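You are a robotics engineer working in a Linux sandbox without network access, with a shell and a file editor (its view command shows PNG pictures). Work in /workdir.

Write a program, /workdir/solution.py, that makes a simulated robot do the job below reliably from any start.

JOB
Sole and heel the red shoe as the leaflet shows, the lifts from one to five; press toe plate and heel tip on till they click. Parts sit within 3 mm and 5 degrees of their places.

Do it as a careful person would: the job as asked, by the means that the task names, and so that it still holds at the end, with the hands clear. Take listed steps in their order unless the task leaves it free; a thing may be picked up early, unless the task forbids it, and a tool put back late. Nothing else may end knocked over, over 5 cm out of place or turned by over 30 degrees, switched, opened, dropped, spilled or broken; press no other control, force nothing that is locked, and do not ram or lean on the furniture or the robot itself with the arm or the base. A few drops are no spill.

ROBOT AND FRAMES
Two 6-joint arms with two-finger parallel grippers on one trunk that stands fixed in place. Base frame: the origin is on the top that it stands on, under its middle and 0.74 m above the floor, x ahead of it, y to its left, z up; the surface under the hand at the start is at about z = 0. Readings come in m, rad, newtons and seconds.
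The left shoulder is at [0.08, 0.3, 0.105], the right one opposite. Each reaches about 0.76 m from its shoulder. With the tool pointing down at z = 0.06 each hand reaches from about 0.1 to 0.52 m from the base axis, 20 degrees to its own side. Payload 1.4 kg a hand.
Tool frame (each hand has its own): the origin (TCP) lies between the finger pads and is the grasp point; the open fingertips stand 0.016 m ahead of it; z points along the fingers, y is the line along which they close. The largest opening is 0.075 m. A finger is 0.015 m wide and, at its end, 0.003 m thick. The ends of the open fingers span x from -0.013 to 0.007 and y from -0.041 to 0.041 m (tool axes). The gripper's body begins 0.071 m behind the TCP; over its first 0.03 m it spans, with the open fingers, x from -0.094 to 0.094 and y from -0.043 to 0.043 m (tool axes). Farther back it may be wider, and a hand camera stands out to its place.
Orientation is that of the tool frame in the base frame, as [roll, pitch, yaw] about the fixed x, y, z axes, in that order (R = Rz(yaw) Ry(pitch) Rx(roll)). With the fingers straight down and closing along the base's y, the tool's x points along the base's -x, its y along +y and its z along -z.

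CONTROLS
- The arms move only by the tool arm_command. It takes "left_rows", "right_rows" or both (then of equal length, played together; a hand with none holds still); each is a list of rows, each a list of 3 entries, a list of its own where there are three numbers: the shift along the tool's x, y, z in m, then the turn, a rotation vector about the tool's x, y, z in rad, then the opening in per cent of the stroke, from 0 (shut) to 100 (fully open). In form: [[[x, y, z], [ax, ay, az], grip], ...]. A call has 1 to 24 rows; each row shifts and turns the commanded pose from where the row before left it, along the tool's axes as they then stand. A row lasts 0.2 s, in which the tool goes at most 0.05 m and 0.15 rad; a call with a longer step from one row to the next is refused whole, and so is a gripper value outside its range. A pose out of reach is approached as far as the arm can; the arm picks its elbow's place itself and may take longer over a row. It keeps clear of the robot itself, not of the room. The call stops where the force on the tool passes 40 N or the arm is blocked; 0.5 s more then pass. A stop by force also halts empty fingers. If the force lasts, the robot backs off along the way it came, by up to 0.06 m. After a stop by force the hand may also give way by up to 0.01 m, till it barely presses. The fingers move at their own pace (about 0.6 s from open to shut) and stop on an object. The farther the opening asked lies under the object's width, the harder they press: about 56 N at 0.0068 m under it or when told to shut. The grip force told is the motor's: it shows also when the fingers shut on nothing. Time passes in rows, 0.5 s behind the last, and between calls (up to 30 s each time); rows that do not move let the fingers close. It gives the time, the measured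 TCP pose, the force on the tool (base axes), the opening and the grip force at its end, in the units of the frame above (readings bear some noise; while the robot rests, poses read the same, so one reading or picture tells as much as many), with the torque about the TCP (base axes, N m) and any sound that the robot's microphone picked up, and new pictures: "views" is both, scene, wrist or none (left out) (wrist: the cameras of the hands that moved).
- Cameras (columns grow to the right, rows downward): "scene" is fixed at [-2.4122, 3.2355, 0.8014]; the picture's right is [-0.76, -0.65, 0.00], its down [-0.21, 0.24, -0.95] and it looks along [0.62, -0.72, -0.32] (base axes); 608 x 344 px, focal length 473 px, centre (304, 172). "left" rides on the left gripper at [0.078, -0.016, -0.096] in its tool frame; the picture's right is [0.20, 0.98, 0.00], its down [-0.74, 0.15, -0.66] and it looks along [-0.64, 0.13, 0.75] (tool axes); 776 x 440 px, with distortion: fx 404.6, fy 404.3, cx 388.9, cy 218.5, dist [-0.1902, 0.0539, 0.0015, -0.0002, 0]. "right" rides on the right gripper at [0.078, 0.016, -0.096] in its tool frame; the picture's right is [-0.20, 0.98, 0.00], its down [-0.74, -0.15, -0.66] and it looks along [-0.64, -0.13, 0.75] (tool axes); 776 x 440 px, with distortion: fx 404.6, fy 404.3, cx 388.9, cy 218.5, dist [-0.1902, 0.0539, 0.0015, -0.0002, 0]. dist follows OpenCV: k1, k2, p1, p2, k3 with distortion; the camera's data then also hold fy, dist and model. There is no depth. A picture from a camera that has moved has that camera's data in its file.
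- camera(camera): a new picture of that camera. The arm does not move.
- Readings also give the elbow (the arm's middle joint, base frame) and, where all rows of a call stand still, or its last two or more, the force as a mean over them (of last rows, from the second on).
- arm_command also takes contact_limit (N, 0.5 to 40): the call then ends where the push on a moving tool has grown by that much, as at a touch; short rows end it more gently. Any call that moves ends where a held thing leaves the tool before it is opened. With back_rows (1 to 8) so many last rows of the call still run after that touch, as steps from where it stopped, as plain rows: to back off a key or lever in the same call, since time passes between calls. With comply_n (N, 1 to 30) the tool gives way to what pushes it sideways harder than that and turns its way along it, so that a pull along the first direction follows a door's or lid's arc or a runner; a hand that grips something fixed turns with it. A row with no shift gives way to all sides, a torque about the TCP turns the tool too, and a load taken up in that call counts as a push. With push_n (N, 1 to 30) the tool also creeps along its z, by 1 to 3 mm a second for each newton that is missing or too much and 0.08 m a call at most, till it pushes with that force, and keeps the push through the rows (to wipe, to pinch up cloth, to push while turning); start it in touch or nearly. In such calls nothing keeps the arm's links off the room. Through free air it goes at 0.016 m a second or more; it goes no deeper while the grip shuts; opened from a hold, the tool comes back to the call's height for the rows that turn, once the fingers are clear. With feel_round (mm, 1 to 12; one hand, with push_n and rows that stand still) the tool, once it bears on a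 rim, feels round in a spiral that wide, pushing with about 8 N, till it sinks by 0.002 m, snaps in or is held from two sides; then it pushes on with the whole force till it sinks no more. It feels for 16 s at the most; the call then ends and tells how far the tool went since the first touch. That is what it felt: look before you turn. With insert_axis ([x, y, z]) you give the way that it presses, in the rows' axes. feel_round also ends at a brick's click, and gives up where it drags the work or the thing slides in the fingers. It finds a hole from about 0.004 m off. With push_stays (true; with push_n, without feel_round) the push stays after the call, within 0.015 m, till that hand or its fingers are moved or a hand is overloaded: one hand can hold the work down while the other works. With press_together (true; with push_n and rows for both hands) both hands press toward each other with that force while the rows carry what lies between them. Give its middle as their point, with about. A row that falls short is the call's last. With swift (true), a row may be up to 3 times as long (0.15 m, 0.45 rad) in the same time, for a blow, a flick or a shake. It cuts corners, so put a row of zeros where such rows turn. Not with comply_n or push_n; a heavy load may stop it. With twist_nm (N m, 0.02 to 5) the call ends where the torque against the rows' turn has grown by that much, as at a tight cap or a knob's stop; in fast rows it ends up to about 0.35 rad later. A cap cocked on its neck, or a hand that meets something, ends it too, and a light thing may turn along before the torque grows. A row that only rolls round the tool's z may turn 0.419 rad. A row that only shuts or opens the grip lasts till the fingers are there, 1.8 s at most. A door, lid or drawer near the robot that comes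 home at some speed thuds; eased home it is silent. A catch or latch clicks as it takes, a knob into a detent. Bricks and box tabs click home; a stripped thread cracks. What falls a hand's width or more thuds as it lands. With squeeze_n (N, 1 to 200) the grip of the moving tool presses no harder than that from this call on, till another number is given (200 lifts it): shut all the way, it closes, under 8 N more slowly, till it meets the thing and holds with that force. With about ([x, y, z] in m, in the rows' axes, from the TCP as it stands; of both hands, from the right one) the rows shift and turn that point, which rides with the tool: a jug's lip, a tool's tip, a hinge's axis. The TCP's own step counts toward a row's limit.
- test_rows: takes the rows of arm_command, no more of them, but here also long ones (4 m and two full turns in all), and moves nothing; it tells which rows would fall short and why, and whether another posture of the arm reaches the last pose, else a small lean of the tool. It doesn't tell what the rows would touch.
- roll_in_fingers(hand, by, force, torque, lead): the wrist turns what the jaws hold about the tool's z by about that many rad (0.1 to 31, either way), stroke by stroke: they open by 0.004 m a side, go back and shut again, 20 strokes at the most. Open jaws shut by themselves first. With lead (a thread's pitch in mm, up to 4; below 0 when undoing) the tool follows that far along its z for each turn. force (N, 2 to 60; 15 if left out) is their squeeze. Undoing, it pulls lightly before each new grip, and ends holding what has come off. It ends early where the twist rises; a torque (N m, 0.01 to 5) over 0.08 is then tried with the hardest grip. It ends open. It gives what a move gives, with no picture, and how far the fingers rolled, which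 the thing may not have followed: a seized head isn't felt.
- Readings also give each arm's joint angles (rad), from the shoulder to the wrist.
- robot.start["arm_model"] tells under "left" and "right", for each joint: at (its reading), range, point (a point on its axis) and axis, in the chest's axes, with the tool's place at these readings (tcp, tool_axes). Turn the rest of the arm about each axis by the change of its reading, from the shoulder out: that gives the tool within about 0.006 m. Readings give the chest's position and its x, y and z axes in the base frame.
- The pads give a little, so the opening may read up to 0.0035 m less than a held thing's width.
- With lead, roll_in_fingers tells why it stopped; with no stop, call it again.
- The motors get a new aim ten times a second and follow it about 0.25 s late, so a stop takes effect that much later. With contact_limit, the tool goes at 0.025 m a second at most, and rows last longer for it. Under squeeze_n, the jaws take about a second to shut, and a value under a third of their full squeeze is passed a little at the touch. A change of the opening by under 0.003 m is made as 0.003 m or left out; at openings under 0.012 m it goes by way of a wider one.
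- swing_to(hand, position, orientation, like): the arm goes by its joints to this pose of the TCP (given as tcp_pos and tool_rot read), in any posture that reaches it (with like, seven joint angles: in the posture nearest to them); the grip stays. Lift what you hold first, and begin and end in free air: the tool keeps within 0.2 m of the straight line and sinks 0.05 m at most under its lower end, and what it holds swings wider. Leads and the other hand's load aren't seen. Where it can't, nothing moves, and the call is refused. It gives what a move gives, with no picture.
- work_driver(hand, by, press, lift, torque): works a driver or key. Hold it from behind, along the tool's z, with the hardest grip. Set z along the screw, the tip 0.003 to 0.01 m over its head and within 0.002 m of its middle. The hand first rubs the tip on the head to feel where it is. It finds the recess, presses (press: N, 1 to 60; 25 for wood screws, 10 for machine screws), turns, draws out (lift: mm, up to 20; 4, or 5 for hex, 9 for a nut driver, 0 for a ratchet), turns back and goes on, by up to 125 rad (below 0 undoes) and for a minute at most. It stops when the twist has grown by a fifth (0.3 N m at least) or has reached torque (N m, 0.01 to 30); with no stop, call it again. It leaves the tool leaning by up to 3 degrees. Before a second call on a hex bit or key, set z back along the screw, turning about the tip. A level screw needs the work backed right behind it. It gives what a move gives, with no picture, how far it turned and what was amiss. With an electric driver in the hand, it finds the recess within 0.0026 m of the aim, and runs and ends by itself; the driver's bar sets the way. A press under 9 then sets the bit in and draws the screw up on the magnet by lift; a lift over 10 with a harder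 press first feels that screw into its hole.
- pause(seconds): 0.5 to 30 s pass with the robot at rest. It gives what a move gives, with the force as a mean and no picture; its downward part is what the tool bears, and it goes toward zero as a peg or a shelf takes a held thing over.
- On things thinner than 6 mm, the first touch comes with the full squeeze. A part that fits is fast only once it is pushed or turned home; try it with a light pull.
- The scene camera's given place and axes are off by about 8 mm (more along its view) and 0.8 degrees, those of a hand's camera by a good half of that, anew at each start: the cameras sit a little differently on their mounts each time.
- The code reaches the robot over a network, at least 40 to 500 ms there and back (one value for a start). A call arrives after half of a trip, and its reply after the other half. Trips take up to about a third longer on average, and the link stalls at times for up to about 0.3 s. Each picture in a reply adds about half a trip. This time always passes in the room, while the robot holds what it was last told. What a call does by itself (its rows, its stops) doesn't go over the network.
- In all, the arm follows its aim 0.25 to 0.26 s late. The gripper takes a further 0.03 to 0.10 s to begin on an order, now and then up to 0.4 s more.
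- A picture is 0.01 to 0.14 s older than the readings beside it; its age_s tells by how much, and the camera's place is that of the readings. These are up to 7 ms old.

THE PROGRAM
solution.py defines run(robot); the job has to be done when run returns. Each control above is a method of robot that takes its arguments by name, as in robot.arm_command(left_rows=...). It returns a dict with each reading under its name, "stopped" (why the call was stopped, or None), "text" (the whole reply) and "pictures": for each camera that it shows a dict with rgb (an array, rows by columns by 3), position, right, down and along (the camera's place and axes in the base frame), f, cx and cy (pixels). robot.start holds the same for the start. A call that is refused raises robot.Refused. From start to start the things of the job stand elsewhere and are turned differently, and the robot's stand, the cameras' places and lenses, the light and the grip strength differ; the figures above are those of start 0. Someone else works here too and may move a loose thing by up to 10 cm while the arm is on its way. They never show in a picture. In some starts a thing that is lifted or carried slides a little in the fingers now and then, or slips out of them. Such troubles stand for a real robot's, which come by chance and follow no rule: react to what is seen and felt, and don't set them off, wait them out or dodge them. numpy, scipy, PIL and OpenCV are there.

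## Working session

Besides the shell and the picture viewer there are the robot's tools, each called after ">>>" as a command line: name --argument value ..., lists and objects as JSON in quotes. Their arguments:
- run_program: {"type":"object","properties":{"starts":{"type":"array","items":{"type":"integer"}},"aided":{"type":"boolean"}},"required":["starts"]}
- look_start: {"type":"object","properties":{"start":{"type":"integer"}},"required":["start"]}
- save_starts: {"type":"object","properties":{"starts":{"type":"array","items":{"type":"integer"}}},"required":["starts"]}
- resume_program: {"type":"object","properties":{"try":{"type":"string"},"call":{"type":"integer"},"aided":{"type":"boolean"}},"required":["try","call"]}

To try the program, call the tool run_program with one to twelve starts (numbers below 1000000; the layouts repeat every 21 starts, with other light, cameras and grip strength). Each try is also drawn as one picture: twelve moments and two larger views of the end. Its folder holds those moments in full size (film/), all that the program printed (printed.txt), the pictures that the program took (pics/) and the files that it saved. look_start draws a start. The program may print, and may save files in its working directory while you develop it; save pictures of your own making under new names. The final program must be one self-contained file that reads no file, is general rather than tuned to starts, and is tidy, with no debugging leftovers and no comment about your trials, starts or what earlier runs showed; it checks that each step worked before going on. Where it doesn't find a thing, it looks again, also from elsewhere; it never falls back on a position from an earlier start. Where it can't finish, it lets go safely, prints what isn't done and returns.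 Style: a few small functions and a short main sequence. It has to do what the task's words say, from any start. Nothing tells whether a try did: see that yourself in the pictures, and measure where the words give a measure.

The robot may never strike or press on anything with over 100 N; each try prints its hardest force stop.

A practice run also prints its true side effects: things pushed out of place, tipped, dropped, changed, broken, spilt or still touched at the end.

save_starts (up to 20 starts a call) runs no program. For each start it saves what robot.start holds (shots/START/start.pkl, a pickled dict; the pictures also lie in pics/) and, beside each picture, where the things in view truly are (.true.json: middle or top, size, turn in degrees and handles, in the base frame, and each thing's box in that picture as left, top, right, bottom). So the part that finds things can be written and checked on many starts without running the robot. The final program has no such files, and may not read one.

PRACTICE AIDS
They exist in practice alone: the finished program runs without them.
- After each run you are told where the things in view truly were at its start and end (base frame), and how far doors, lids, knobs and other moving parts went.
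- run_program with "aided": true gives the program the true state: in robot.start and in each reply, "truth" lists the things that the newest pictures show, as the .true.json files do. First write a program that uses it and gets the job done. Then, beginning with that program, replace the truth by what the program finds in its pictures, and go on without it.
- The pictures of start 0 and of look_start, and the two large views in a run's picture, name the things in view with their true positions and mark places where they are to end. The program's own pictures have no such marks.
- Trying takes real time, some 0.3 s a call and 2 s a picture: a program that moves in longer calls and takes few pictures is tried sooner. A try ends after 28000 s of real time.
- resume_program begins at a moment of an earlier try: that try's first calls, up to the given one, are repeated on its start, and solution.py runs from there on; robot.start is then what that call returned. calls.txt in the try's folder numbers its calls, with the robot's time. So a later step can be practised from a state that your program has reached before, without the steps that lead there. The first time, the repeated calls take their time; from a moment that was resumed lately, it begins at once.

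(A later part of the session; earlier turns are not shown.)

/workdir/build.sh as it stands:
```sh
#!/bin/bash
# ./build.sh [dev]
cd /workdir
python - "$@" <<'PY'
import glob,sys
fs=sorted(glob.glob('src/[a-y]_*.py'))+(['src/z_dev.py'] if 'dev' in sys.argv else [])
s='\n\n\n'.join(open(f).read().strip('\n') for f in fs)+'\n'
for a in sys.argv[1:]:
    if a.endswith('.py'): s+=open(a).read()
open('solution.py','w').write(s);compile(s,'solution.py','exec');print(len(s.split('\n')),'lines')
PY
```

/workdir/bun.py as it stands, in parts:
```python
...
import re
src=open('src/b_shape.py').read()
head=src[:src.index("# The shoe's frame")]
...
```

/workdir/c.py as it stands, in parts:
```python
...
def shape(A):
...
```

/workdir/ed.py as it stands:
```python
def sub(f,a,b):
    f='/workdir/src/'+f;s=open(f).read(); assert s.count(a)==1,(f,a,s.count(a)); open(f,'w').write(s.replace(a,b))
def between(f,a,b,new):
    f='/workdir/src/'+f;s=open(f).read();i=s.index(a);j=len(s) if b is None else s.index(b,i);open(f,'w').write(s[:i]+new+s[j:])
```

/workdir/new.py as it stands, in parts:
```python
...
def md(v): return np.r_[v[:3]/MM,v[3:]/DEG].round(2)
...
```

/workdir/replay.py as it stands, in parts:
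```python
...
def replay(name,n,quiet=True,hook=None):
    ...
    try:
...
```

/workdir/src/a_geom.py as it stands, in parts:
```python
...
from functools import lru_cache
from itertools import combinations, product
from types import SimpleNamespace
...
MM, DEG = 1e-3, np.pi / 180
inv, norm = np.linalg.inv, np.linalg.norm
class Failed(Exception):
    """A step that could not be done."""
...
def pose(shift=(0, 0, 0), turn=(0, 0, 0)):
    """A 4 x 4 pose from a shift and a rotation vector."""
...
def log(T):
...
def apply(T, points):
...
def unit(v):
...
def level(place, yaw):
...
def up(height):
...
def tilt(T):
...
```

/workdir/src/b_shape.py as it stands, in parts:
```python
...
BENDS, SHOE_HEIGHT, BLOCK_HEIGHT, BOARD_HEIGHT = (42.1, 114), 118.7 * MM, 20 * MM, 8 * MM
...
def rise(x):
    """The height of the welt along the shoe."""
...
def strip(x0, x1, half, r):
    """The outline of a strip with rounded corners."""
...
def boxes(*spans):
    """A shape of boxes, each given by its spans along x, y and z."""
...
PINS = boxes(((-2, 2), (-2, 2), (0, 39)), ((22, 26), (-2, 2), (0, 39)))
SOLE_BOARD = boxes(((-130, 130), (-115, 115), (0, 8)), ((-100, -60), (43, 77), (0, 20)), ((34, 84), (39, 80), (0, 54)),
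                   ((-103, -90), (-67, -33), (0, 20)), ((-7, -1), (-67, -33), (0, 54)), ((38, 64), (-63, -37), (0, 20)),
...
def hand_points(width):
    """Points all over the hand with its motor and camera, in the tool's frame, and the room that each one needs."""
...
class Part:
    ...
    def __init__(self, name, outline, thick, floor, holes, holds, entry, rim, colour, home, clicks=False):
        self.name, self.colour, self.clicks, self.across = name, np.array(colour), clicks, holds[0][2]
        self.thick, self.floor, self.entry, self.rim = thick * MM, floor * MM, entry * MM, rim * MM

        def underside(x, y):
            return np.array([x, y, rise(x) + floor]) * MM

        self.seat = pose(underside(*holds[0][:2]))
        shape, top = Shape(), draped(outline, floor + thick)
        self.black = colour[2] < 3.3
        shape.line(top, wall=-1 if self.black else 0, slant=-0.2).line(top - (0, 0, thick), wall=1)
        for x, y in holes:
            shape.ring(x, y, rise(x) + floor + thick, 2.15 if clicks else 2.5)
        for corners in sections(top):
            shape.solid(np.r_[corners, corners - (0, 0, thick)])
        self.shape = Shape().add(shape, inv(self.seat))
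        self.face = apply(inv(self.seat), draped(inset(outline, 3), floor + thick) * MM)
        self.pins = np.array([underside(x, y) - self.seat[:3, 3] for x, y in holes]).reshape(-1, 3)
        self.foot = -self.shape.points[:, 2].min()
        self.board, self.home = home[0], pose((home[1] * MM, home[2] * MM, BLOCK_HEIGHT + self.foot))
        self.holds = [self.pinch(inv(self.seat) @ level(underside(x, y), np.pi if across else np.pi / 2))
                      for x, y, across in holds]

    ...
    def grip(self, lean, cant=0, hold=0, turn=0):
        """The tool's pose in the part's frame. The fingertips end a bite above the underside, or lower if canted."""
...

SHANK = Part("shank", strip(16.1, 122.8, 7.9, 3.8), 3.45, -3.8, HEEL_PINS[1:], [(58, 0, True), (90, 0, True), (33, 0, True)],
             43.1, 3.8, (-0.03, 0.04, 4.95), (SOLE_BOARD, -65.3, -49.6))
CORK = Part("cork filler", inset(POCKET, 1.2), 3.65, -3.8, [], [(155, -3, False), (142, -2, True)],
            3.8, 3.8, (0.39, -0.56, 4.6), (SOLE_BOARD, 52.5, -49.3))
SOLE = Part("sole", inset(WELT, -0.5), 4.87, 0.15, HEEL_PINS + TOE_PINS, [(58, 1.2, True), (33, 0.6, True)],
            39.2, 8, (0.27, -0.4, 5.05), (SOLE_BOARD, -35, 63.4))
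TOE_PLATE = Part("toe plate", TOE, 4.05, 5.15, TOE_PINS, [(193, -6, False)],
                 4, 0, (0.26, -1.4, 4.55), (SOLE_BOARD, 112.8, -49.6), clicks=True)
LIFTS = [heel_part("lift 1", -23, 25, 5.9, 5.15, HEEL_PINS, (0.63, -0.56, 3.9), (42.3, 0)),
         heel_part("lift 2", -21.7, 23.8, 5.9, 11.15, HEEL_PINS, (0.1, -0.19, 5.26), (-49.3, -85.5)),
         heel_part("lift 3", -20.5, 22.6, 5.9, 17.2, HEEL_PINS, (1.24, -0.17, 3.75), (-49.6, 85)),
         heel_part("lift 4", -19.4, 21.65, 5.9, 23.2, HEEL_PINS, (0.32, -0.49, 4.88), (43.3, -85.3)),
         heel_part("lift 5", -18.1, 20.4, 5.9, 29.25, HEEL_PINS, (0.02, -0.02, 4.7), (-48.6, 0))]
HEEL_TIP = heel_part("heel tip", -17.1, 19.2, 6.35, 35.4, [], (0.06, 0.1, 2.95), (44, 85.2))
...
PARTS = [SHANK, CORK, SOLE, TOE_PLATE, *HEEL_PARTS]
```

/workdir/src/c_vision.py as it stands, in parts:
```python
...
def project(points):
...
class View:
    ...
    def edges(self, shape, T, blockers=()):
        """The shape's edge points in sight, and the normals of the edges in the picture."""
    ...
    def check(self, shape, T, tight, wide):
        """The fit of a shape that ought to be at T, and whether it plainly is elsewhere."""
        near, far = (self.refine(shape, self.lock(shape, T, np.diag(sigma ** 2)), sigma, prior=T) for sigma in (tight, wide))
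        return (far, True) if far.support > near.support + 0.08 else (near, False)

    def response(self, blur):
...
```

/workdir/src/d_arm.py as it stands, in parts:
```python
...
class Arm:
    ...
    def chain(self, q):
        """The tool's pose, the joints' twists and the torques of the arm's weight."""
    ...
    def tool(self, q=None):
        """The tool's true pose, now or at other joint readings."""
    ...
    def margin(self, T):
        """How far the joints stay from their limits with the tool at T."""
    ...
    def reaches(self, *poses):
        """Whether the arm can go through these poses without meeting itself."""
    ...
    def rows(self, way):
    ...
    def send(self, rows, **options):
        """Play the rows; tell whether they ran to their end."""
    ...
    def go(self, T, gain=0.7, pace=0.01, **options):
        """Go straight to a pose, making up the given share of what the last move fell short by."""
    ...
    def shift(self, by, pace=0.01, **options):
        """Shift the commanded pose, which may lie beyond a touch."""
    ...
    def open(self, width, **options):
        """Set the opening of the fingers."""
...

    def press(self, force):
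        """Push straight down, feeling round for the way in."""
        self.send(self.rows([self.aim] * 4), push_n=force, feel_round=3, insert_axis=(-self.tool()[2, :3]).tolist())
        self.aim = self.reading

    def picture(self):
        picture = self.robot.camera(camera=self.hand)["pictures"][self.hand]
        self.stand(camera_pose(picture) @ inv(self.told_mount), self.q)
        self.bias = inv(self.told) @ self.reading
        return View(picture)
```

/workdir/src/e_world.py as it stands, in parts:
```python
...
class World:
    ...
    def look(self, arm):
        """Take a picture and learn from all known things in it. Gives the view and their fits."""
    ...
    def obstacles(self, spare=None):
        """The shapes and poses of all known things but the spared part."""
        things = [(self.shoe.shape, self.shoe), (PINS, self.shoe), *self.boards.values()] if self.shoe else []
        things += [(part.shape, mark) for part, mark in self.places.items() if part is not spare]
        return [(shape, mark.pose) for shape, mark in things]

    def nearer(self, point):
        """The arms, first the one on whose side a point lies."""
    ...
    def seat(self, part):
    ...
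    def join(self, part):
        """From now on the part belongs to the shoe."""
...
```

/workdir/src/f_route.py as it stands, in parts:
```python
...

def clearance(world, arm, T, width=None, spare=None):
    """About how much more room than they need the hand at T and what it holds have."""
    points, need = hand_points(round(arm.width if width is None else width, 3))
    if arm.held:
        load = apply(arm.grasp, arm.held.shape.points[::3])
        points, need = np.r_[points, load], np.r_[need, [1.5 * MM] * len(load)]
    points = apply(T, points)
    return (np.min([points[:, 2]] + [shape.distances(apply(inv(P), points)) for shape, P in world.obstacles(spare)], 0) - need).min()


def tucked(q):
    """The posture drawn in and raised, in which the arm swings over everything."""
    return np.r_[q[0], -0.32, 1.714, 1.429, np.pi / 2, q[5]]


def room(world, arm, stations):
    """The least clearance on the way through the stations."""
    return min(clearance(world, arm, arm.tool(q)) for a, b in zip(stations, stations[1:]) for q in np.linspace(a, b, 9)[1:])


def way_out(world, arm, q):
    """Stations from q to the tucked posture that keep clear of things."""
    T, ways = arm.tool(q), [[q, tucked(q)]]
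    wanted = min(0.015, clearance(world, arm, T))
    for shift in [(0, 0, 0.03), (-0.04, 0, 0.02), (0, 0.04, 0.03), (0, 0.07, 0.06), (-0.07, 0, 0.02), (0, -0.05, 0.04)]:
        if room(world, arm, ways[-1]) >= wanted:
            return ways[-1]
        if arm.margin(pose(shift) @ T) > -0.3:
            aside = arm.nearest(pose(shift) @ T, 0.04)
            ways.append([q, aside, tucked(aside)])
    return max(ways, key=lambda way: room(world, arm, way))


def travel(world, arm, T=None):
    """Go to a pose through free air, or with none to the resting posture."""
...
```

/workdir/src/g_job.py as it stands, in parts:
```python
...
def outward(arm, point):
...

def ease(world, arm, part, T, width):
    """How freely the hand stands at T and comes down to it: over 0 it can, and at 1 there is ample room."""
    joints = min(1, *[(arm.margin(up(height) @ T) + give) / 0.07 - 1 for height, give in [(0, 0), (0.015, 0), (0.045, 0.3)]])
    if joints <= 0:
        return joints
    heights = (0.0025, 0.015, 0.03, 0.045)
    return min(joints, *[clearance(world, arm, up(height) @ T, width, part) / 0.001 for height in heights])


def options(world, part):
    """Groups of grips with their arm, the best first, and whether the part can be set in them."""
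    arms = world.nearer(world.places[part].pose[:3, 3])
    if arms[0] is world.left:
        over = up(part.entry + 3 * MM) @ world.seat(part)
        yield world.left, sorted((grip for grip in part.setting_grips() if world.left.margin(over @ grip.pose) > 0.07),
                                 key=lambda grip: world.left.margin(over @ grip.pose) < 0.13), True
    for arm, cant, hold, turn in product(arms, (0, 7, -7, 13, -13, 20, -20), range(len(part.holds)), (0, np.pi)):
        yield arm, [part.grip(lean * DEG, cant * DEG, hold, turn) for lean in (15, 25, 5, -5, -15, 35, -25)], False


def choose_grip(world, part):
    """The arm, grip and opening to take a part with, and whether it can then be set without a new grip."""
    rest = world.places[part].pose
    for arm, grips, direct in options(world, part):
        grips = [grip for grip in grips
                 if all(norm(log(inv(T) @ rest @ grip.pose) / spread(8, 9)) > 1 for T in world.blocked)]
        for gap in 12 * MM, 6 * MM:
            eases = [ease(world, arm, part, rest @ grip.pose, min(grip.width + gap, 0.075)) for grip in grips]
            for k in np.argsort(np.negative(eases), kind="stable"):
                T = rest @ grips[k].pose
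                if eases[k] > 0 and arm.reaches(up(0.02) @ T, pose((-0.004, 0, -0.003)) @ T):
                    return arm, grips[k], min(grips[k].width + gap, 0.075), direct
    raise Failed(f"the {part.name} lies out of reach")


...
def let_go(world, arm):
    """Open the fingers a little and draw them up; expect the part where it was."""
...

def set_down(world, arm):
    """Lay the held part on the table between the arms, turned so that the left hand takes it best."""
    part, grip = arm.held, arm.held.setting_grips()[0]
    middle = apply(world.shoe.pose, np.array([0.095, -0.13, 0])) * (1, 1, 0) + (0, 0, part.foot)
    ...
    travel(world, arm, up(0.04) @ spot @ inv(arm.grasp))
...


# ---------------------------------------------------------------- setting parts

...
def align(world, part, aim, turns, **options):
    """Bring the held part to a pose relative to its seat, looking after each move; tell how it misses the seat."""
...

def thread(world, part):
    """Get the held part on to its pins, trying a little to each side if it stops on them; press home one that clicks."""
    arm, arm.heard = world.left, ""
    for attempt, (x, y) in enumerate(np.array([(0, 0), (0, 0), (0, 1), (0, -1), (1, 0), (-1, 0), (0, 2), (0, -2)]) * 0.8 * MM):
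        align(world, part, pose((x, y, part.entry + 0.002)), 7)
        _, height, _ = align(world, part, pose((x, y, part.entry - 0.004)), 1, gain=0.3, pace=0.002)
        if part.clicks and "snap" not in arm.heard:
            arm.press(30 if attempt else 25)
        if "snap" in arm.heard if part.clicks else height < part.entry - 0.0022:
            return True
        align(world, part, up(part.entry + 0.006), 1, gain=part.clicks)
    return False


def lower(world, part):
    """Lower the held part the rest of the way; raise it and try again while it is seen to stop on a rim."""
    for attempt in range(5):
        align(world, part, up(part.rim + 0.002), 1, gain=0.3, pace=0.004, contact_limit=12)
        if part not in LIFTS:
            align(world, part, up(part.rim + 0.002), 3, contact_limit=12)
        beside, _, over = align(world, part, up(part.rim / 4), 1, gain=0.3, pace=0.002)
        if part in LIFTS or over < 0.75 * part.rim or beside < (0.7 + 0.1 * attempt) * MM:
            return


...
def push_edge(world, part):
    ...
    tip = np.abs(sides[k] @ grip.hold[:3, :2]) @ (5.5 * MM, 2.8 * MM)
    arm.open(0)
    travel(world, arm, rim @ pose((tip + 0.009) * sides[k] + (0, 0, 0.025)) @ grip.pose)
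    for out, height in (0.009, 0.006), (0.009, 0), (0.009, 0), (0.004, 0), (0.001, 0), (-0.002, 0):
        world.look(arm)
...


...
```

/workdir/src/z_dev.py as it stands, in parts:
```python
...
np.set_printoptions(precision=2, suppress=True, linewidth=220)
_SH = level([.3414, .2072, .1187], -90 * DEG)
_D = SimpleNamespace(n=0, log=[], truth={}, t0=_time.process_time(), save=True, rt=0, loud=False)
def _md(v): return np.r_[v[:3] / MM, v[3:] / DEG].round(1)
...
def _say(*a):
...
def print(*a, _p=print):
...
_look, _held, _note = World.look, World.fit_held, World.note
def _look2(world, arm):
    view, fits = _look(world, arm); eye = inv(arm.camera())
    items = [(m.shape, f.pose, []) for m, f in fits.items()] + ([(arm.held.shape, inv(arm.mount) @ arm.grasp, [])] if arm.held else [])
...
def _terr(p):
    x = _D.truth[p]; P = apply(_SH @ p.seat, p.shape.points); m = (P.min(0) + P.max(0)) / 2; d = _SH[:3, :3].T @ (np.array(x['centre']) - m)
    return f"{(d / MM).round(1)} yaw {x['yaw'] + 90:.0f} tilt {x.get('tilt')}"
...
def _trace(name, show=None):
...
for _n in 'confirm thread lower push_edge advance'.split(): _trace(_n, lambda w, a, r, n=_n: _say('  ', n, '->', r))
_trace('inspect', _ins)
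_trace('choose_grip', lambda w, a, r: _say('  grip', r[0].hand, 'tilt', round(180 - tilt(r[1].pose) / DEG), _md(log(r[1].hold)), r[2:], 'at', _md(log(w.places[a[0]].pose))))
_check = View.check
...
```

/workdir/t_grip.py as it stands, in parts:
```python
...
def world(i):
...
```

View /workdir/tmp/m.png

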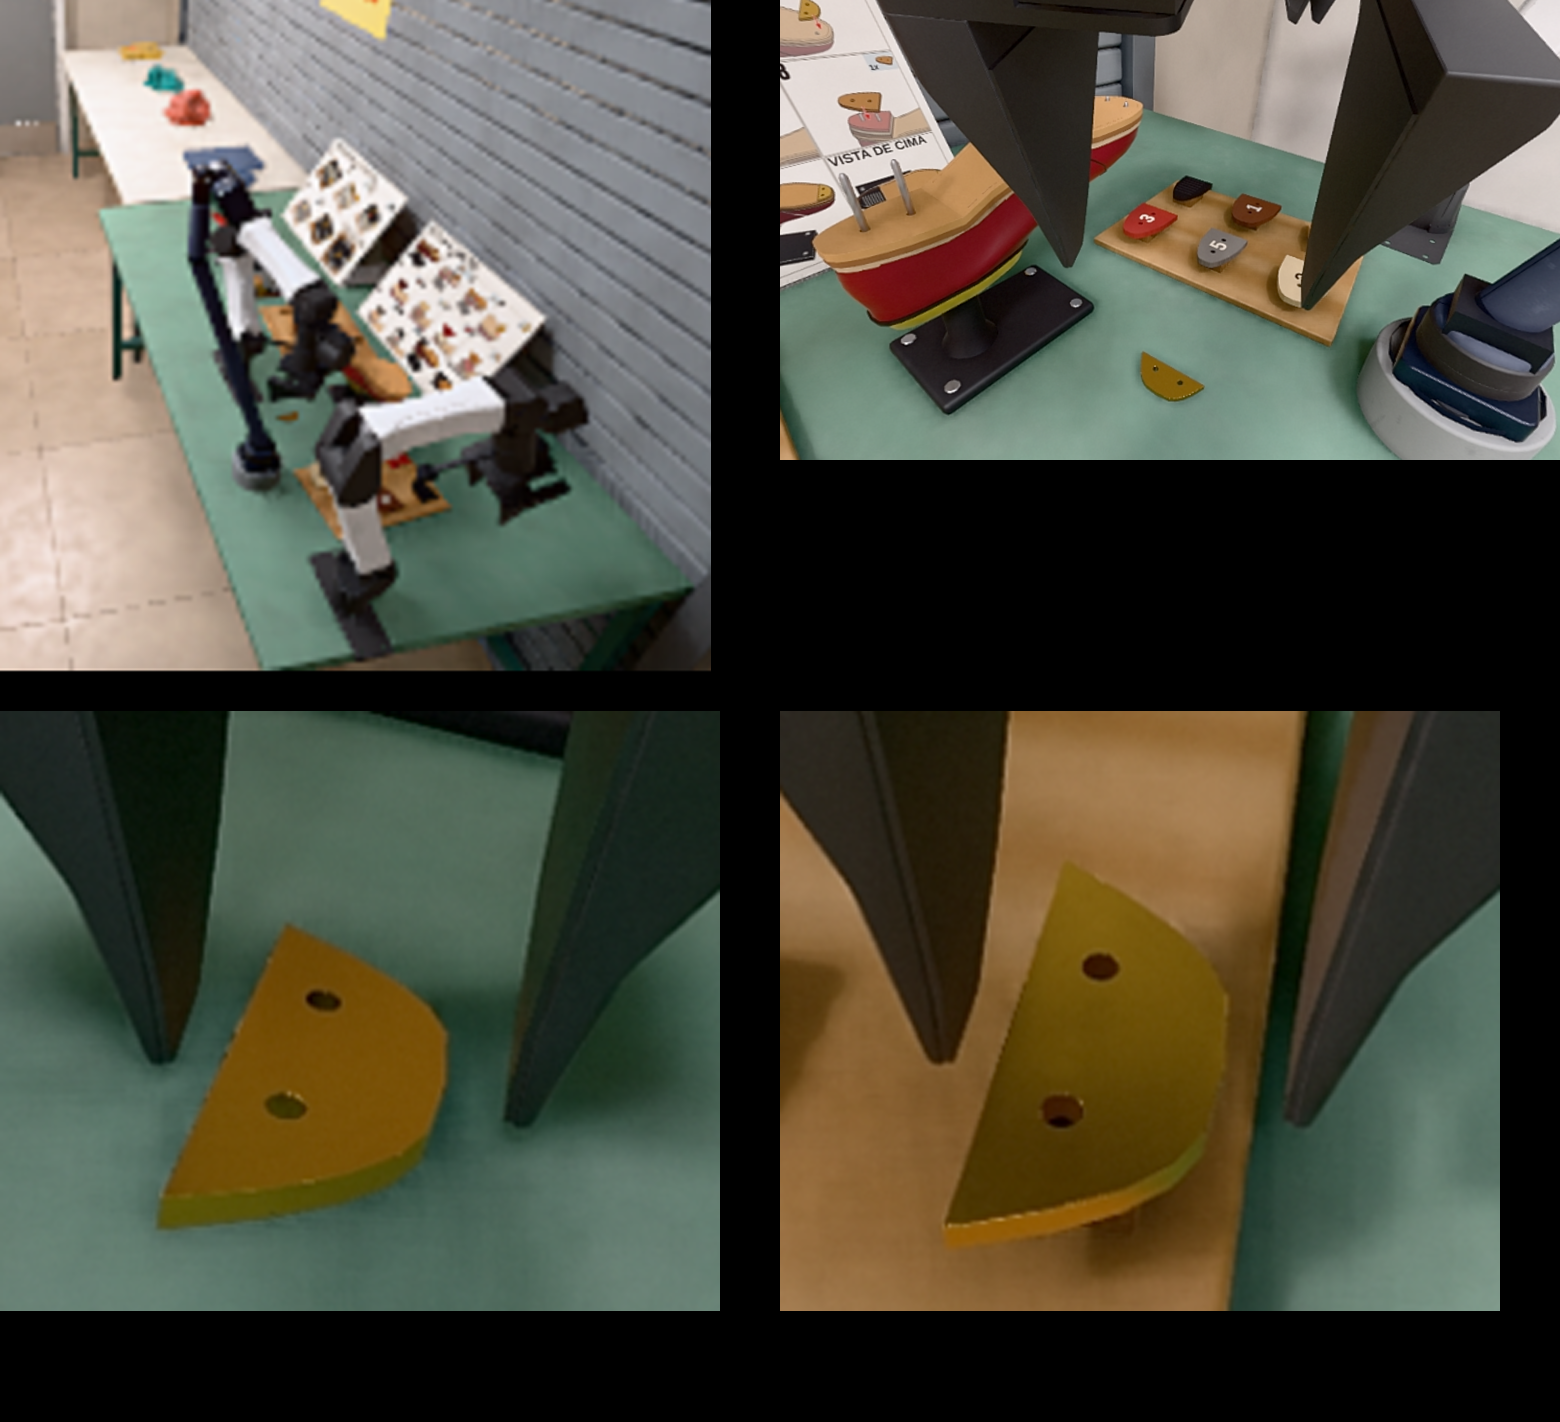

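```bash
cd /workdir; cat > tmp/a.py <<'E'
from replay import *
def hook(G):
    G['_say']=lambda *a:None
    wo=G['way_out']
    def w2(world,arm,q):
        r=wo(world,arm,q)
        if G['_D'].n>=112:
            print('way',G['_D'].n,'now',G['clearance'](world,arm,arm.tool(q)),len(r),arm.width)
            for a,b in zip(r,r[1:]): print(np.array([G['clearance'](world,arm,arm.tool(x)) for x in np.linspace(a,b,33)])*1e3)
            print([arm.tool(x)[:3,3] for x in r])
        return r
    G['way_out']=w2
replay('020_start13',113,quiet=False,hook=hook)
E
OMP_NUM_THREADS=1 PYTHONPATH=$PYTHONPATH:. python tmp/a.py
```

```text
way 112 now -0.002649831145030962 2 0.0026
[-2.65 -1.64 -1.97 -2.92 -1.59 -0.3   0.78  1.8   2.78  3.72  4.61  7.24  9.58 12.1  14.67 16.83 19.34 21.84 24.33 26.8  29.25 31.69 34.11 36.52 38.91 41.28 43.64 45.97 48.29 50.59 52.87 55.14 57.38]
[array([0.33, 0.16, 0.15]), array([0.29, 0.21, 0.23])]
way 112 now 0.015511333170996183 2 0.0026
[15.51 17.65 19.76 21.82 23.84 25.82 27.76 29.66 31.52 33.34 35.12 36.86 37.58 37.44 37.25 38.8  40.31 41.78 43.21 44.59 45.94 47.24 48.5  49.73 50.91 52.04 53.14 54.2  55.21 56.19 57.12 58.02 58.87]
[array([0.35, 0.12, 0.19]), array([0.28, 0.18, 0.24])]
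The left arm did not get through.
```

```bash
cd /workdir; python - <<'E'
from ed import *
sub('c_vision.py','''        return (far, True) if far.support > near.support + 0.08 else (near, False)
''','''        points, normals = self.edges(shape, far.pose)
        apart = ((project(apply(far.pose, points)) - project(apply(near.pose, points))) * normals).sum(1)
        return (far, True) if far.support > near.support + 0.08 and np.mean(apart ** 2) > 1 else (near, False)
''')
sub('b_shape.py','strip(16.1, 122.8, 7.9, 3.8)','strip(16.1, 122.8, 8, 3.8)')
sub('b_shape.py','''SOLE_BOARD = boxes(''','''POLE = boxes(((-55, 55), (-55, 55), (0, 80)), ((-25, 25), (-25, 25), (0, 600)))
SOLE_BOARD = boxes(''')
sub('b_shape.py','''        self.board, self.home =''','''        toe = top[:, 0].max()
        self.lying = pose(turn=(0, np.arctan2(rise(toe), toe - BENDS[0]) * (top[:, 0].min() < BENDS[0] < toe), 0))
        self.lying = up(-apply(self.lying, self.shape.points)[:, 2].min()) @ self.lying
        self.board, self.home =''')
between('d_arm.py','    def press(self','    def picture','''    def press(self, force):
        """Push straight down with a force, and keep the commanded pose in mind."""
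        self.send(self.rows([self.aim] * 8), push_n=force, insert_axis=(-self.tool()[2, :3]).tolist())
        self.aim = self.reading

''')
sub('e_world.py','''        return [(shape, mark.pose) for shape, mark in things]
''','''        return [(POLE, np.eye(4))] + [(shape, mark.pose) for shape, mark in things]

    def distances(self, points, spare=None):
        """About how far each of the points is from the things on the table."""
        return np.min([shape.distances(apply(inv(T), points)) for shape, T in self.obstacles(spare)], axis=0)
''')
between('f_route.py','def clearance','def tucked','''def clearance(world, arm, T, width=None, spare=None):
    """About how much more room than they need the hand at T and what it holds have, leaving out the spared part."""
    points, need = hand_points(round(arm.width if width is None else width, 3))
    if arm.held and arm.held is not spare:
        load = apply(arm.grasp, arm.held.shape.points[::3])
        points, need = np.r_[points, load], np.r_[need, [1.5 * MM] * len(load)]
    points = apply(T, points)
    return (np.minimum(points[:, 2], world.distances(points, spare)) - need).min()


''')
between('f_route.py','def room','def way_out','''def room(world, arm, stations):
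    """The least clearance on the way through the stations."""
    return min(clearance(world, arm, arm.tool(a + t ** 1.5 * (b - a)))
               for a, b in zip(stations, stations[1:]) for t in np.linspace(0, 1, 13)[1:])


''')
between('g_job.py','def ease','def choose_grip','''def ease(world, arm, part, T, width):
    """How freely the hand stands at T and comes down to it: over 0 it can, and at 1 there is ample room."""
    eases = chain(((arm.margin(up(height) @ T) + give) / 0.07 - 1 for height, give in [(0, 0), (0.015, 0), (0.045, 0.3)]),
                  (clearance(world, arm, up(height) @ T, width, part) / MM for height in (0.0025, 0.015, 0.03, 0.045)))
    return next((least for k, least in enumerate(accumulate(eases, min, initial=1)) if least <= 0 or k == 7))


def setting_grips(world, part):
    """The grips in which the left hand can set a part, the best first."""
    over = up(part.entry + 3 * MM) @ world.seat(part)
    return sorted((grip for grip in part.setting_grips() if world.left.margin(over @ grip.pose) > 0.07),
                  key=lambda grip: world.left.margin(over @ grip.pose) < 0.13)


def options(world, part):
    """Groups of grips with their arm, the best first, and whether the part can be set in them."""
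    arms = world.nearer(world.places[part].pose[:3, 3])
    if arms[0] is world.left:
        yield world.left, setting_grips(world, part), True
    for arm, cant, hold, turn in product(arms, (0, 7, -7, 13, -13, 20, -20), range(len(part.holds)), (0, np.pi)):
        yield arm, [part.grip(lean * DEG, cant * DEG, hold, turn) for lean in (15, 25, 5, -5, -15, 35, -25)], False


''')
sub('a_geom.py','import combinations, product','import accumulate, chain, combinations, product')
between('g_job.py','def set_down','# ---------------------------------------------------------------- setting parts','''def berths(world, lying):
    """Poses for a thing with these points on the bare table, from between the arms outward."""
    grid = product(np.arange(0.14, 0.42, 0.02), np.arange(-0.3, 0.56, 0.02))
    for place in sorted(grid, key=lambda place: norm(np.subtract(place, (0.2, 0.1)))):
        if world.distances(np.array([[*place, 0.005]])) > 0.02:
            poses = [level((*place, 0), yaw) for yaw in np.arange(0, 360, 20) * DEG]
            yield from (T for T in poses if world.distances(apply(T, lying)).min() > 0.015)


def choose_berth(world, arm):
    """The tool's pose for laying the held part down where the left hand then takes it best."""
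    part, grips = arm.held, setting_grips(world, arm.held)[:2]
    tool = part.lying @ inv(arm.grasp)
    excess = max(0., np.pi - tilt(tool) - 33 * DEG)
    tool = pose(turn=excess * unit(np.cross([0, 0, 1], tool[:3, 2]))) @ tool
    points = apply(tool, np.r_[hand_points(round(arm.width, 3))[0], apply(arm.grasp, part.shape.points)])
    tool, best, chosen = up(-points[:, 2].min()) @ tool, 0, None
    for k, T in enumerate(berths(world, apply(part.lying, part.shape.points[::4]))):
        score = ease(world, arm, part, T @ tool, arm.width + 8 * MM)
        if score > best:
            taking = max(ease(world, world.left, part, T @ part.lying @ grip.pose, grip.width + 12 * MM) for grip in grips)
            score = min(score, max(taking, 0.01))
        if score > best and arm.reaches(up(0.04) @ T @ tool, T @ tool):
            best, chosen = score, T @ tool
        if best > 1 - (k + 1) / 400 and best > 0.01:
            break
    if chosen is None:
        raise Failed(f"there is no room to lay the {part.name} down")
    return chosen


def set_down(world, arm):
    """Lay the held part on the table."""
    part, T = arm.held, choose_berth(world, arm)
    travel(world, arm, up(0.04) @ T)
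    world.look(arm)
    arm.go(up(0.008) @ T, gain=1)
    arm.shift((0, 0, -0.016), pace=0.002, contact_limit=5)
    world.place(part, let_go(world, arm))
    world.look(arm)


''')
between('g_job.py','def thread','def lower','''def thread(world, part):
    """Get the held part on to its pins, trying a little to each side if it stops on them."""
    for x, y in np.array([(0, 0), (0, 0), (0, 1), (0, -1), (1, 0), (-1, 0), (0, 2), (0, -2)]) * 0.8 * MM:
        align(world, part, pose((x, y, part.entry + 0.002)), 7)
        _, height, _ = align(world, part, pose((x, y, part.entry - 0.004)), 1, gain=0.3, pace=0.002)
        if click(world.left) if part.clicks and height < part.entry - 0.0012 else height < part.entry - 0.0022:
            return True
        align(world, part, up(part.entry + 0.006), 1, gain=0.3)
    return False


def click(arm):
    """Press down ever harder till a click is heard, then ease off; tell whether there was one."""
    arm.heard = ""
    for force in 14, 22, 30:
        if "snap" not in arm.heard:
            arm.press(force)
    arm.press(2)
    return "snap" in arm.heard


''')
sub('g_job.py','''    arm.open(0)
    travel(world, arm, rim @ pose((tip + 0.009) * sides[k] + (0, 0, 0.025)) @ grip.pose)
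''','''    travel(world, arm, rim @ pose((tip + 0.009) * sides[k] + (0, 0, 0.04)) @ grip.pose)
    arm.open(0)
''')
E
cat > t_berth.py <<'E'
from t_grip import *
import t_grip
for i,sh in [(0,0),(1,0),(7,-.05),(6,0),(13,0),(7,0)]:
    t_grip.SH=pose((sh,0,0))@level([.3414,.2072,.1187],-90*DEG)
    w=world(i);print('layout',i,sh)
    for p in PARTS:
        if p in (SHANK,CORK,SOLE,TOE_PLATE,LIFTS[0],HEEL_TIP):
          a,g,o,d=choose_grip(w,p);w.places.pop(p)
          for a in {a,w.left}:
            a.held,a.grasp,a.width=p,inv(g.pose),g.width;t=time.time()
            try: T=choose_berth(w,a);r=md(log(T@a.grasp))
            except Failed as e: r=e
            print('  ',p.name,a.hand,r,round(time.time()-t,1));a.held=None
        w.join(p)
E
OMP_NUM_THREADS=1 python t_berth.py
```

```text
layout 0 0
   shank left [200.   100.     0.75  -7.95  21.85  39.46] 0.1
   cork filler left [200. 100.   0.   0.  -0. 160.] 0.1
   sole left [200.   100.     4.13 -12.16   7.02 119.52] 0.1
   toe plate left [200. 100.   0.   0.  -0. 160.] 0.1
   lift 1 right [ 200.  100.    0.    0.    0. -120.] 0.2
   lift 1 left [200. 100.   0.   0.  -0. 160.] 0.1
   heel tip right [ 200.  100.    0.    0.    0. -120.] 0.2
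   heel tip left [200. 100.   0.   0.  -0. 160.] 0.1
layout 1 0
   shank left [200.   100.     0.75  -7.95  21.85  39.46] 0.1
   cork filler left [200. 100.   0.   0.  -0. 160.] 0.1
   sole left [200.   100.     4.13 -10.13   8.5   99.62] 0.1
   toe plate left [200.   100.     1.66   0.    -0.   160.  ] 1.9
   lift 1 left [200. 100.   0.   0.  -0. 160.] 0.1
   lift 1 right [ 200.  100.    0.    0.    0. -120.] 0.1
   heel tip left [200. 100.   0.   0.  -0. 160.] 0.1
   heel tip right [ 200.  100.    0.    0.    0. -120.] 0.1
layout 7 -0.05
   shank left [200.   100.     0.75 -15.89  18.94  78.87] 0.1
   cork filler left [180. 100.   0.   0.  -0. 160.] 0.3
   sole left [180.   100.     4.13 -10.13   8.5   99.62] 0.1
   toe plate left [180. 100.   0.   0.  -0. 160.] 0.3
   lift 1 right [ 160.  100.    0.    0.    0. -120.] 0.9
   lift 1 left [180. 100.   0.  -0.   0. 180.] 0.3
   heel tip right [ 160.  100.    0.    0.    0. -120.] 1.0
   heel tip left [180. 100.   0.   0.  -0. 160.] 0.3
layout 6 0
   shank left [200.   100.     0.75  -7.95  21.85  39.46] 0.1
   cork filler left [200. 100.   0.   0.  -0. 160.] 0.1
   sole left [200.   100.     4.13 -12.16   7.02 119.52] 0.1
   toe plate left [200. 100.   0.   0.  -0. 160.] 0.1
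   lift 1 right [ 200.  100.    0.    0.    0. -120.] 0.1
   lift 1 left [200. 100.   0.   0.  -0. 160.] 0.1
   heel tip right [ 200.  100.    0.    0.    0. -120.] 0.2
   heel tip left [200. 100.   0.   0.  -0. 160.] 0.1
layout 13 0
   shank left [200.   100.     0.75  -7.95  21.85  39.46] 0.1
   cork filler left [200. 100.   0.   0.  -0. 160.] 0.1
   sole left [200.   100.     4.13  -8.11   9.66  79.71] 0.1
   toe plate left [200.   100.     1.86   0.    -0.   160.  ] 1.9
   lift 1 right [ 200.  100.    0.    0.    0. -120.] 0.2
   lift 1 left [200. 100.   0.   0.  -0. 160.] 0.1
   heel tip right [ 200.  100.    0.    0.    0. -120.] 0.1
   heel tip left [200. 100.   0.   0.  -0. 160.] 0.1
layout 7 0
   shank left [200.   100.     0.75  -7.95  21.85  39.46] 0.1
   cork filler left [200. 100.   0.   0.  -0. 160.] 0.1
   sole left [200.   100.     4.13  -8.11   9.66  79.71] 0.1
   toe plate left [200. 100.   0.   0.  -0. 160.] 0.1
   lift 1 right [ 200.  100.    0.    0.    0. -120.] 0.2
   lift 1 left [200. 100.   0.   0.  -0. 160.] 0.1
   heel tip right [ 200.  100.    0.    0.    0. -120.] 0.1
   heel tip left [200. 100.   0.   0.  -0. 160.] 0.1
```

```bash
cd /workdir; python - <<'E'
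from ed import *
sub('a_geom.py','import accumulate, chain, combinations, product','import combinations, product')
between('g_job.py','def ease','def setting_grips','''def ease(world, arm, part, T, width, ample=MM):
    """How freely the hand stands at T and comes down to it: over 0 it can, and at 1 there is ample room."""
    score = 1
    for height, give in (0, 0), (0.015, 0), (0.045, 0.3):
        if score > 0:
            score = min(score, (arm.margin(up(height) @ T) + give) / 0.07 - 1)
    for height, wanted in (0.0025, MM), (0.015, ample), (0.03, ample), (0.045, ample):
        if score > 0:
            score = min(score, clearance(world, arm, up(height) @ T, width, part) / wanted)
    return score


''')
sub('g_job.py','''T @ tool, arm.width + 8 * MM)''','''T @ tool, arm.width + 8 * MM, 8 * MM)''')
sub('g_job.py','''            taking = max(ease(world, world.left, part, T @ part.lying @ grip.pose, grip.width + 12 * MM) for grip in grips)
''','''            taking = max(ease(world, world.left, part, T @ part.lying @ grip.pose, grip.width + 12 * MM, 8 * MM)
                         for grip in grips)
''')
sub('z_dev.py','''_SH = level([.3414, .2072, .1187], -90 * DEG)
''','''def _sh():
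    x = _D.world.shoe.pose[0, 3]
    return level([min((.3414, .2914, .3164, .3664, .3914), key=lambda v: abs(v - x)), .2072, .1187], -90 * DEG)
''')
sub('z_dev.py','''    x = _D.truth[p]; P''','''    _SH = _sh(); x = _D.truth[p]; P''')
sub('z_dev.py','''    view, fits = _look(world, arm); eye''','''    _D.world = world; view, fits = _look(world, arm); eye''')
sub('z_dev.py','''_trace('inspect', _ins)''','''_trace('inspect', _ins)
_trace('choose_berth', lambda w, a, r: _say('  berth', _md(log(r @ a[0].grasp))))''')
E
OMP_NUM_THREADS=1 python t_berth.py | head -30; ./build.sh dev
```

```text
layout 0 0
   shank left [200.   100.     0.75 -11.92  20.65  59.18] 0.1
   cork filler left [200. 100.   0.   0.  -0. 160.] 0.1
   sole left [ 200.    100.      4.13   12.16    7.02 -119.52] 0.2
   toe plate left [200. 100.   0.   0.  -0. 160.] 0.1
   lift 1 right [ 200.  100.    0.    0.    0. -120.] 0.2
   lift 1 left [200. 100.   0.   0.  -0. 160.] 0.1
   heel tip right [ 200.  100.    0.    0.    0. -120.] 0.2
   heel tip left [200. 100.   0.   0.  -0. 160.] 0.1
layout 1 0
   shank left [200.   100.     0.75 -11.92  20.65  59.18] 0.1
   cork filler left [200. 100.   0.   0.  -0. 160.] 0.1
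   sole left [200.   100.     4.13 -10.13   8.5   99.62] 0.1
   toe plate left [200.   100.     1.66   0.    -0.   160.  ] 1.8
   lift 1 right [ 200.  100.    0.    0.    0. -120.] 0.2
   lift 1 left [200. 100.   0.   0.  -0. 160.] 0.1
   heel tip right [ 200.  100.    0.    0.    0. -120.] 0.1
   heel tip left [200. 100.   0.   0.  -0. 160.] 0.1
layout 7 -0.05
   shank left [180.   100.     0.75 -15.89  18.94  78.87] 0.2
   cork filler left [180. 100.   0.  -0.   0. 180.] 0.3
   sole left [180.   120.     4.13 -10.13   8.5   99.62] 0.2
   toe plate left [180. 100.   0.  -0.   0. 180.] 0.4
   lift 1 left [180. 100.   0.  -0.   0. 180.] 0.3
   lift 1 right [ 160.  100.    0.    0.   -0. -100.] 0.9
   heel tip left [180. 100.   0.  -0.   0. 180.] 0.4
   heel tip right [ 160.  100.    0.    0.   -0. -100.] 1.0
layout 6 0
   shank left [200.   100.     0.75 -11.92  20.65  59.18] 0.1
   cork filler left [200. 100.   0.   0.  -0. 160.] 0.1
1556 lines
```

>>> run_program --starts '[25,26,30,31,7,1]' --aided true

```text
start 25: the program ran to its end; ended at 452 s after 407 calls; force stops 0; side effects: none; picture: runs/022_start25/film.png
truly, at the start (base frame, m): cork filler middle [0.255, 0.349, 0.022], turned -99.0 degrees; leather sole middle [0.37, 0.385, 0.04], turned -99.0 degrees; heel lift middle [0.362, -0.167, 0.023], turned -91.0 degrees; heel lift middle [0.279, -0.073, 0.023], turned -91.0 degrees; heel lift middle [0.449, -0.078, 0.023], turned -91.0 degrees; heel lift middle [0.276, -0.166, 0.023], turned -91.0 degrees; heel lift middle [0.364, -0.077, 0.023], turned -91.0 degrees; toe plate middle [0.245, 0.289, 0.022], turned -99.0 degrees; rubber heel tip middle [0.446, -0.171, 0.023], turned -91.0 degrees; parts board middle [0.311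, 0.394, 0.027], turned -99.0 degrees; parts board middle [0.362, -0.125, 0.01], turned -91.0 degrees; leaflet middle [0.621, 0.104, 0.133], turned -92.0 degrees
truly, at the end (base frame, m): leather sole middle [0.339, 0.115, 0.139], turned -90.0 degrees; heel lift middle [0.362, -0.167, 0.023], turned -91.0 degrees; heel lift middle [0.279, -0.073, 0.023], turned -91.0 degrees; heel lift middle [0.449, -0.078, 0.023], turned -91.0 degrees; heel lift middle [0.276, -0.166, 0.023], turned -91.0 degrees; heel lift middle [0.364, -0.077, 0.023], turned -91.0 degrees; toe plate middle [0.333, 0.063, 0.002], turned 39.0 degrees; rubber heel tip middle [0.446, -0.171, 0.023], turned -91.0 degrees; parts board middle [0.311, 0.394, 0.027], turned -99.0 degrees; parts board middle [0.362, -0.125, 0.01], turned -91.0 degrees; leaflet middle [0.621, 0.104, 0.133], turned -92.0 degrees
The toe plate slipped from the fingers.
The toe plate slipped from the fingers.
Stopped: the toe plate lies out of reach. Not done: toe plate, lift 1, lift 2, lift 3, lift 4, lift 5, heel tip.
cpu 64

start 26: the program ran to its end; ended at 962 s after 668 calls; force stops 0; side effects: none; picture: runs/022_start26/film.png
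truly, at the start (base frame, m): cork filler middle [0.235, 0.298, 0.022], turned -88.0 degrees; leather sole middle [0.341, 0.355, 0.04], turned -88.0 degrees; heel lift middle [0.23, -0.149, 0.023], turned -96.0 degrees; heel lift middle [0.156, -0.049, 0.023], turned -96.0 degrees; heel lift middle [0.324, -0.069, 0.023], turned -96.0 degrees; heel lift middle [0.145, -0.142, 0.023], turned -96.0 degrees; heel lift middle [0.24, -0.06, 0.023], turned -96.0 degrees; toe plate middle [0.237, 0.238, 0.022], turned -88.0 degrees; rubber heel tip middle [0.314, -0.162, 0.023], turned -96.0 degrees; leaflet middle [0.547, 0.242, 0.133], turned -89.0 degrees; parts board middle [0.283, 0.353, 0.027], turned -88.0 degrees; parts board middle [0.235, -0.108, 0.01], turned -96.0 degrees
truly, at the end (base frame, m): leather sole middle [0.339, 0.115, 0.139], turned -90.0 degrees; heel lift middle [0.341, 0.199, 0.127], turned -90.0 degrees; heel lift middle [0.341, 0.199, 0.133], turned -90.0 degrees; heel lift middle [0.341, 0.199, 0.139], turned -90.0 degrees; heel lift middle [0.341, 0.198, 0.145], turned -90.0 degrees; heel lift middle [0.341, 0.197, 0.151], turned -90.0 degrees; toe plate middle [0.336, 0.014, 0.16], turned -90.0 degrees; rubber heel tip middle [0.341, 0.196, 0.158], turned -89.0 degrees; parts board middle [0.283, 0.353, 0.027], turned -88.0 degrees; parts board middle [0.235, -0.108, 0.01], turned -96.0 degrees; leaflet middle [0.547, 0.242, 0.133], turned -89.0 degrees
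cpu 98

start 30: the program ran to its end; ended at 779 s after 393 calls; force stops 0; side effects: none; picture: runs/022_start30/film.png
truly, at the start (base frame, m): shank middle [0.328, 0.467, 0.039], turned -95.0 degrees; cork filler middle [0.319, 0.361, 0.022], turned -95.0 degrees; leather sole middle [0.432, 0.405, 0.04], turned -95.0 degrees; heel lift middle [0.368, -0.203, 0.023], turned -75.0 degrees; heel lift middle [0.262, -0.137, 0.023], turned -75.0 degrees; heel lift middle [0.426, -0.093, 0.023], turned -75.0 degrees; heel lift middle [0.286, -0.227, 0.023], turned -75.0 degrees; heel lift middle [0.344, -0.116, 0.023], turned -75.0 degrees; toe plate middle [0.313, 0.301, 0.022], turned -95.0 degrees; rubber heel tip middle [0.451, -0.184, 0.023], turned -75.0 degrees; parts board middle [0.373, 0.41, 0.027], turned -95.0 degrees; parts board middle [0.357, -0.163, 0.01], turned -75.0 degrees; leaflet middle [0.62, 0.254, 0.133], turned -90.0 degrees
truly, at the end (base frame, m): shank middle [0.342, 0.125, 0.136], turned 93.0 degrees; cork filler middle [0.319, 0.361, 0.022], turned -95.0 degrees; leather sole middle [0.432, 0.405, 0.04], turned -95.0 degrees; heel lift middle [0.368, -0.203, 0.023], turned -75.0 degrees; heel lift middle [0.262, -0.137, 0.023], turned -75.0 degrees; heel lift middle [0.426, -0.093, 0.023], turned -75.0 degrees; heel lift middle [0.286, -0.227, 0.023], turned -75.0 degrees; heel lift middle [0.344, -0.116, 0.023], turned -75.0 degrees; toe plate middle [0.313, 0.301, 0.022], turned -95.0 degrees; rubber heel tip middle [0.451, -0.184, 0.023], turned -75.0 degrees; parts board middle [0.357, -0.163, 0.01], turned -75.0 degrees; parts board middle [0.373, 0.41, 0.027], turned -95.0 degrees; leaflet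 middle [0.62, 0.254, 0.133], turned -90.0 degrees
Something is in the hand's way at the shank.
Stopped: the shank is not to be seen. Not done: shank, cork filler, sole, toe plate, lift 1, lift 2, lift 3, lift 4, lift 5, heel tip.
cpu 193

start 31: the program ran to its end; ended at 1394 s after 1289 calls; force stops 0; side effects: none; picture: runs/022_start31/film.png
truly, at the start (base frame, m): leather sole middle [0.33, 0.358, 0.04], turned -89.0 degrees; parts board middle [0.271, 0.358, 0.027], turned -89.0 degrees; leaflet middle [0.563, 0.151, 0.133], turned -89.0 degrees; parts board middle [0.242, -0.161, 0.01], turned -98.0 degrees
truly, at the end (base frame, m): leather sole middle [0.289, 0.115, 0.139], turned -90.0 degrees; heel lift middle [0.291, 0.2, 0.127], turned -90.0 degrees; heel lift middle [0.291, 0.199, 0.133], turned -90.0 degrees; heel lift middle [0.291, 0.198, 0.139], turned -90.0 degrees; heel lift middle [0.291, 0.198, 0.145], turned -90.0 degrees; heel lift middle [0.291, 0.197, 0.151], turned -90.0 degrees; rubber heel tip middle [0.291, 0.196, 0.158], turned -90.0 degrees; parts board middle [0.271, 0.358, 0.027], turned -89.0 degrees; parts board middle [0.242, -0.161, 0.01], turned -98.0 degrees; leaflet middle [0.563, 0.151, 0.133], turned -89.0 degrees
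The right arm did not get through.
The right arm did not get through.
The right arm did not get through.
Something is in the hand's way at the lift 3.
The lift 3 is not where it was.
Something is in the hand's way at the lift 3.
The right arm did not get through.
Something is in the hand's way at the lift 4.
The right arm did not get through.
Something is in the hand's way at the lift 4.
The right arm did not get through.
The right arm did not get through.
The right arm did not get through.
cpu 221

start 7: the program ran to its end; ended at 918 s after 656 calls; force stops 0; side effects: none; picture: runs/022_start7/film.png
truly, at the start (base frame, m): cork filler middle [0.262, 0.359, 0.022], turned -93.0 degrees; leather sole middle [0.372, 0.407, 0.04], turned -93.0 degrees; heel lift middle [0.215, -0.125, 0.023], turned -84.0 degrees; heel lift middle [0.12, -0.044, 0.023], turned -84.0 degrees; heel lift middle [0.289, -0.026, 0.023], turned -84.0 degrees; heel lift middle [0.131, -0.137, 0.023], turned -84.0 degrees; heel lift middle [0.205, -0.036, 0.023], turned -84.0 degrees; leaflet middle [0.562, 0.273, 0.133], turned -89.0 degrees; parts board middle [0.313, 0.41, 0.027], turned -93.0 degrees; parts board middle [0.21, -0.084, 0.01], turned -84.0 degrees
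truly, at the end (base frame, m): leather sole middle [0.289, 0.115, 0.139], turned -90.0 degrees; heel lift middle [0.291, 0.2, 0.127], turned -90.0 degrees; heel lift middle [0.291, 0.199, 0.133], turned -90.0 degrees; heel lift middle [0.291, 0.199, 0.139], turned -90.0 degrees; heel lift middle [0.291, 0.198, 0.145], turned -90.0 degrees; heel lift middle [0.291, 0.197, 0.151], turned -90.0 degrees; toe plate middle [0.286, 0.014, 0.16], turned -90.0 degrees; rubber heel tip middle [0.291, 0.196, 0.158], turned -90.0 degrees; parts board middle [0.313, 0.41, 0.027], turned -93.0 degrees; parts board middle [0.21, -0.084, 0.01], turned -84.0 degrees; leaflet middle [0.562, 0.273, 0.133], turned -89.0 degrees
Something is in the hand's way at the lift 2.
Something is in the hand's way at the lift 2.
The right arm did not get through.
cpu 107

start 1: the program ran to its end; ended at 872 s after 700 calls; force stops 0; side effects: none; picture: runs/022_start1/film.png
truly, at the start (base frame, m): leather sole middle [0.401, 0.406, 0.04], turned -76.0 degrees; heel lift middle [0.386, -0.195, 0.023], turned -113.0 degrees; heel lift middle [0.499, -0.145, 0.023], turned -113.0 degrees; heel lift middle [0.421, -0.112, 0.023], turned -113.0 degrees; toe plate middle [0.323, 0.269, 0.022], turned -76.0 degrees; rubber heel tip middle [0.463, -0.231, 0.023], turned -113.0 degrees; parts board middle [0.344, 0.392, 0.027], turned -76.0 degrees; parts board middle [0.402, -0.157, 0.01], turned -113.0 degrees; leaflet middle [0.61, 0.215, 0.133], turned -93.0 degrees
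truly, at the end (base frame, m): leather sole middle [0.339, 0.115, 0.139], turned -90.0 degrees; heel lift middle [0.341, 0.199, 0.127], turned -90.0 degrees; heel lift middle [0.341, 0.199, 0.133], turned -90.0 degrees; heel lift middle [0.341, 0.198, 0.139], turned -90.0 degrees; heel lift middle [0.341, 0.198, 0.145], turned -90.0 degrees; heel lift middle [0.341, 0.197, 0.151], turned -90.0 degrees; rubber heel tip middle [0.341, 0.196, 0.158], turned -89.0 degrees; parts board middle [0.344, 0.392, 0.027], turned -76.0 degrees; parts board middle [0.402, -0.157, 0.01], turned -113.0 degrees; leaflet middle [0.61, 0.215, 0.133], turned -93.0 degrees
The toe plate slipped from the fingers.
cpu 104
```

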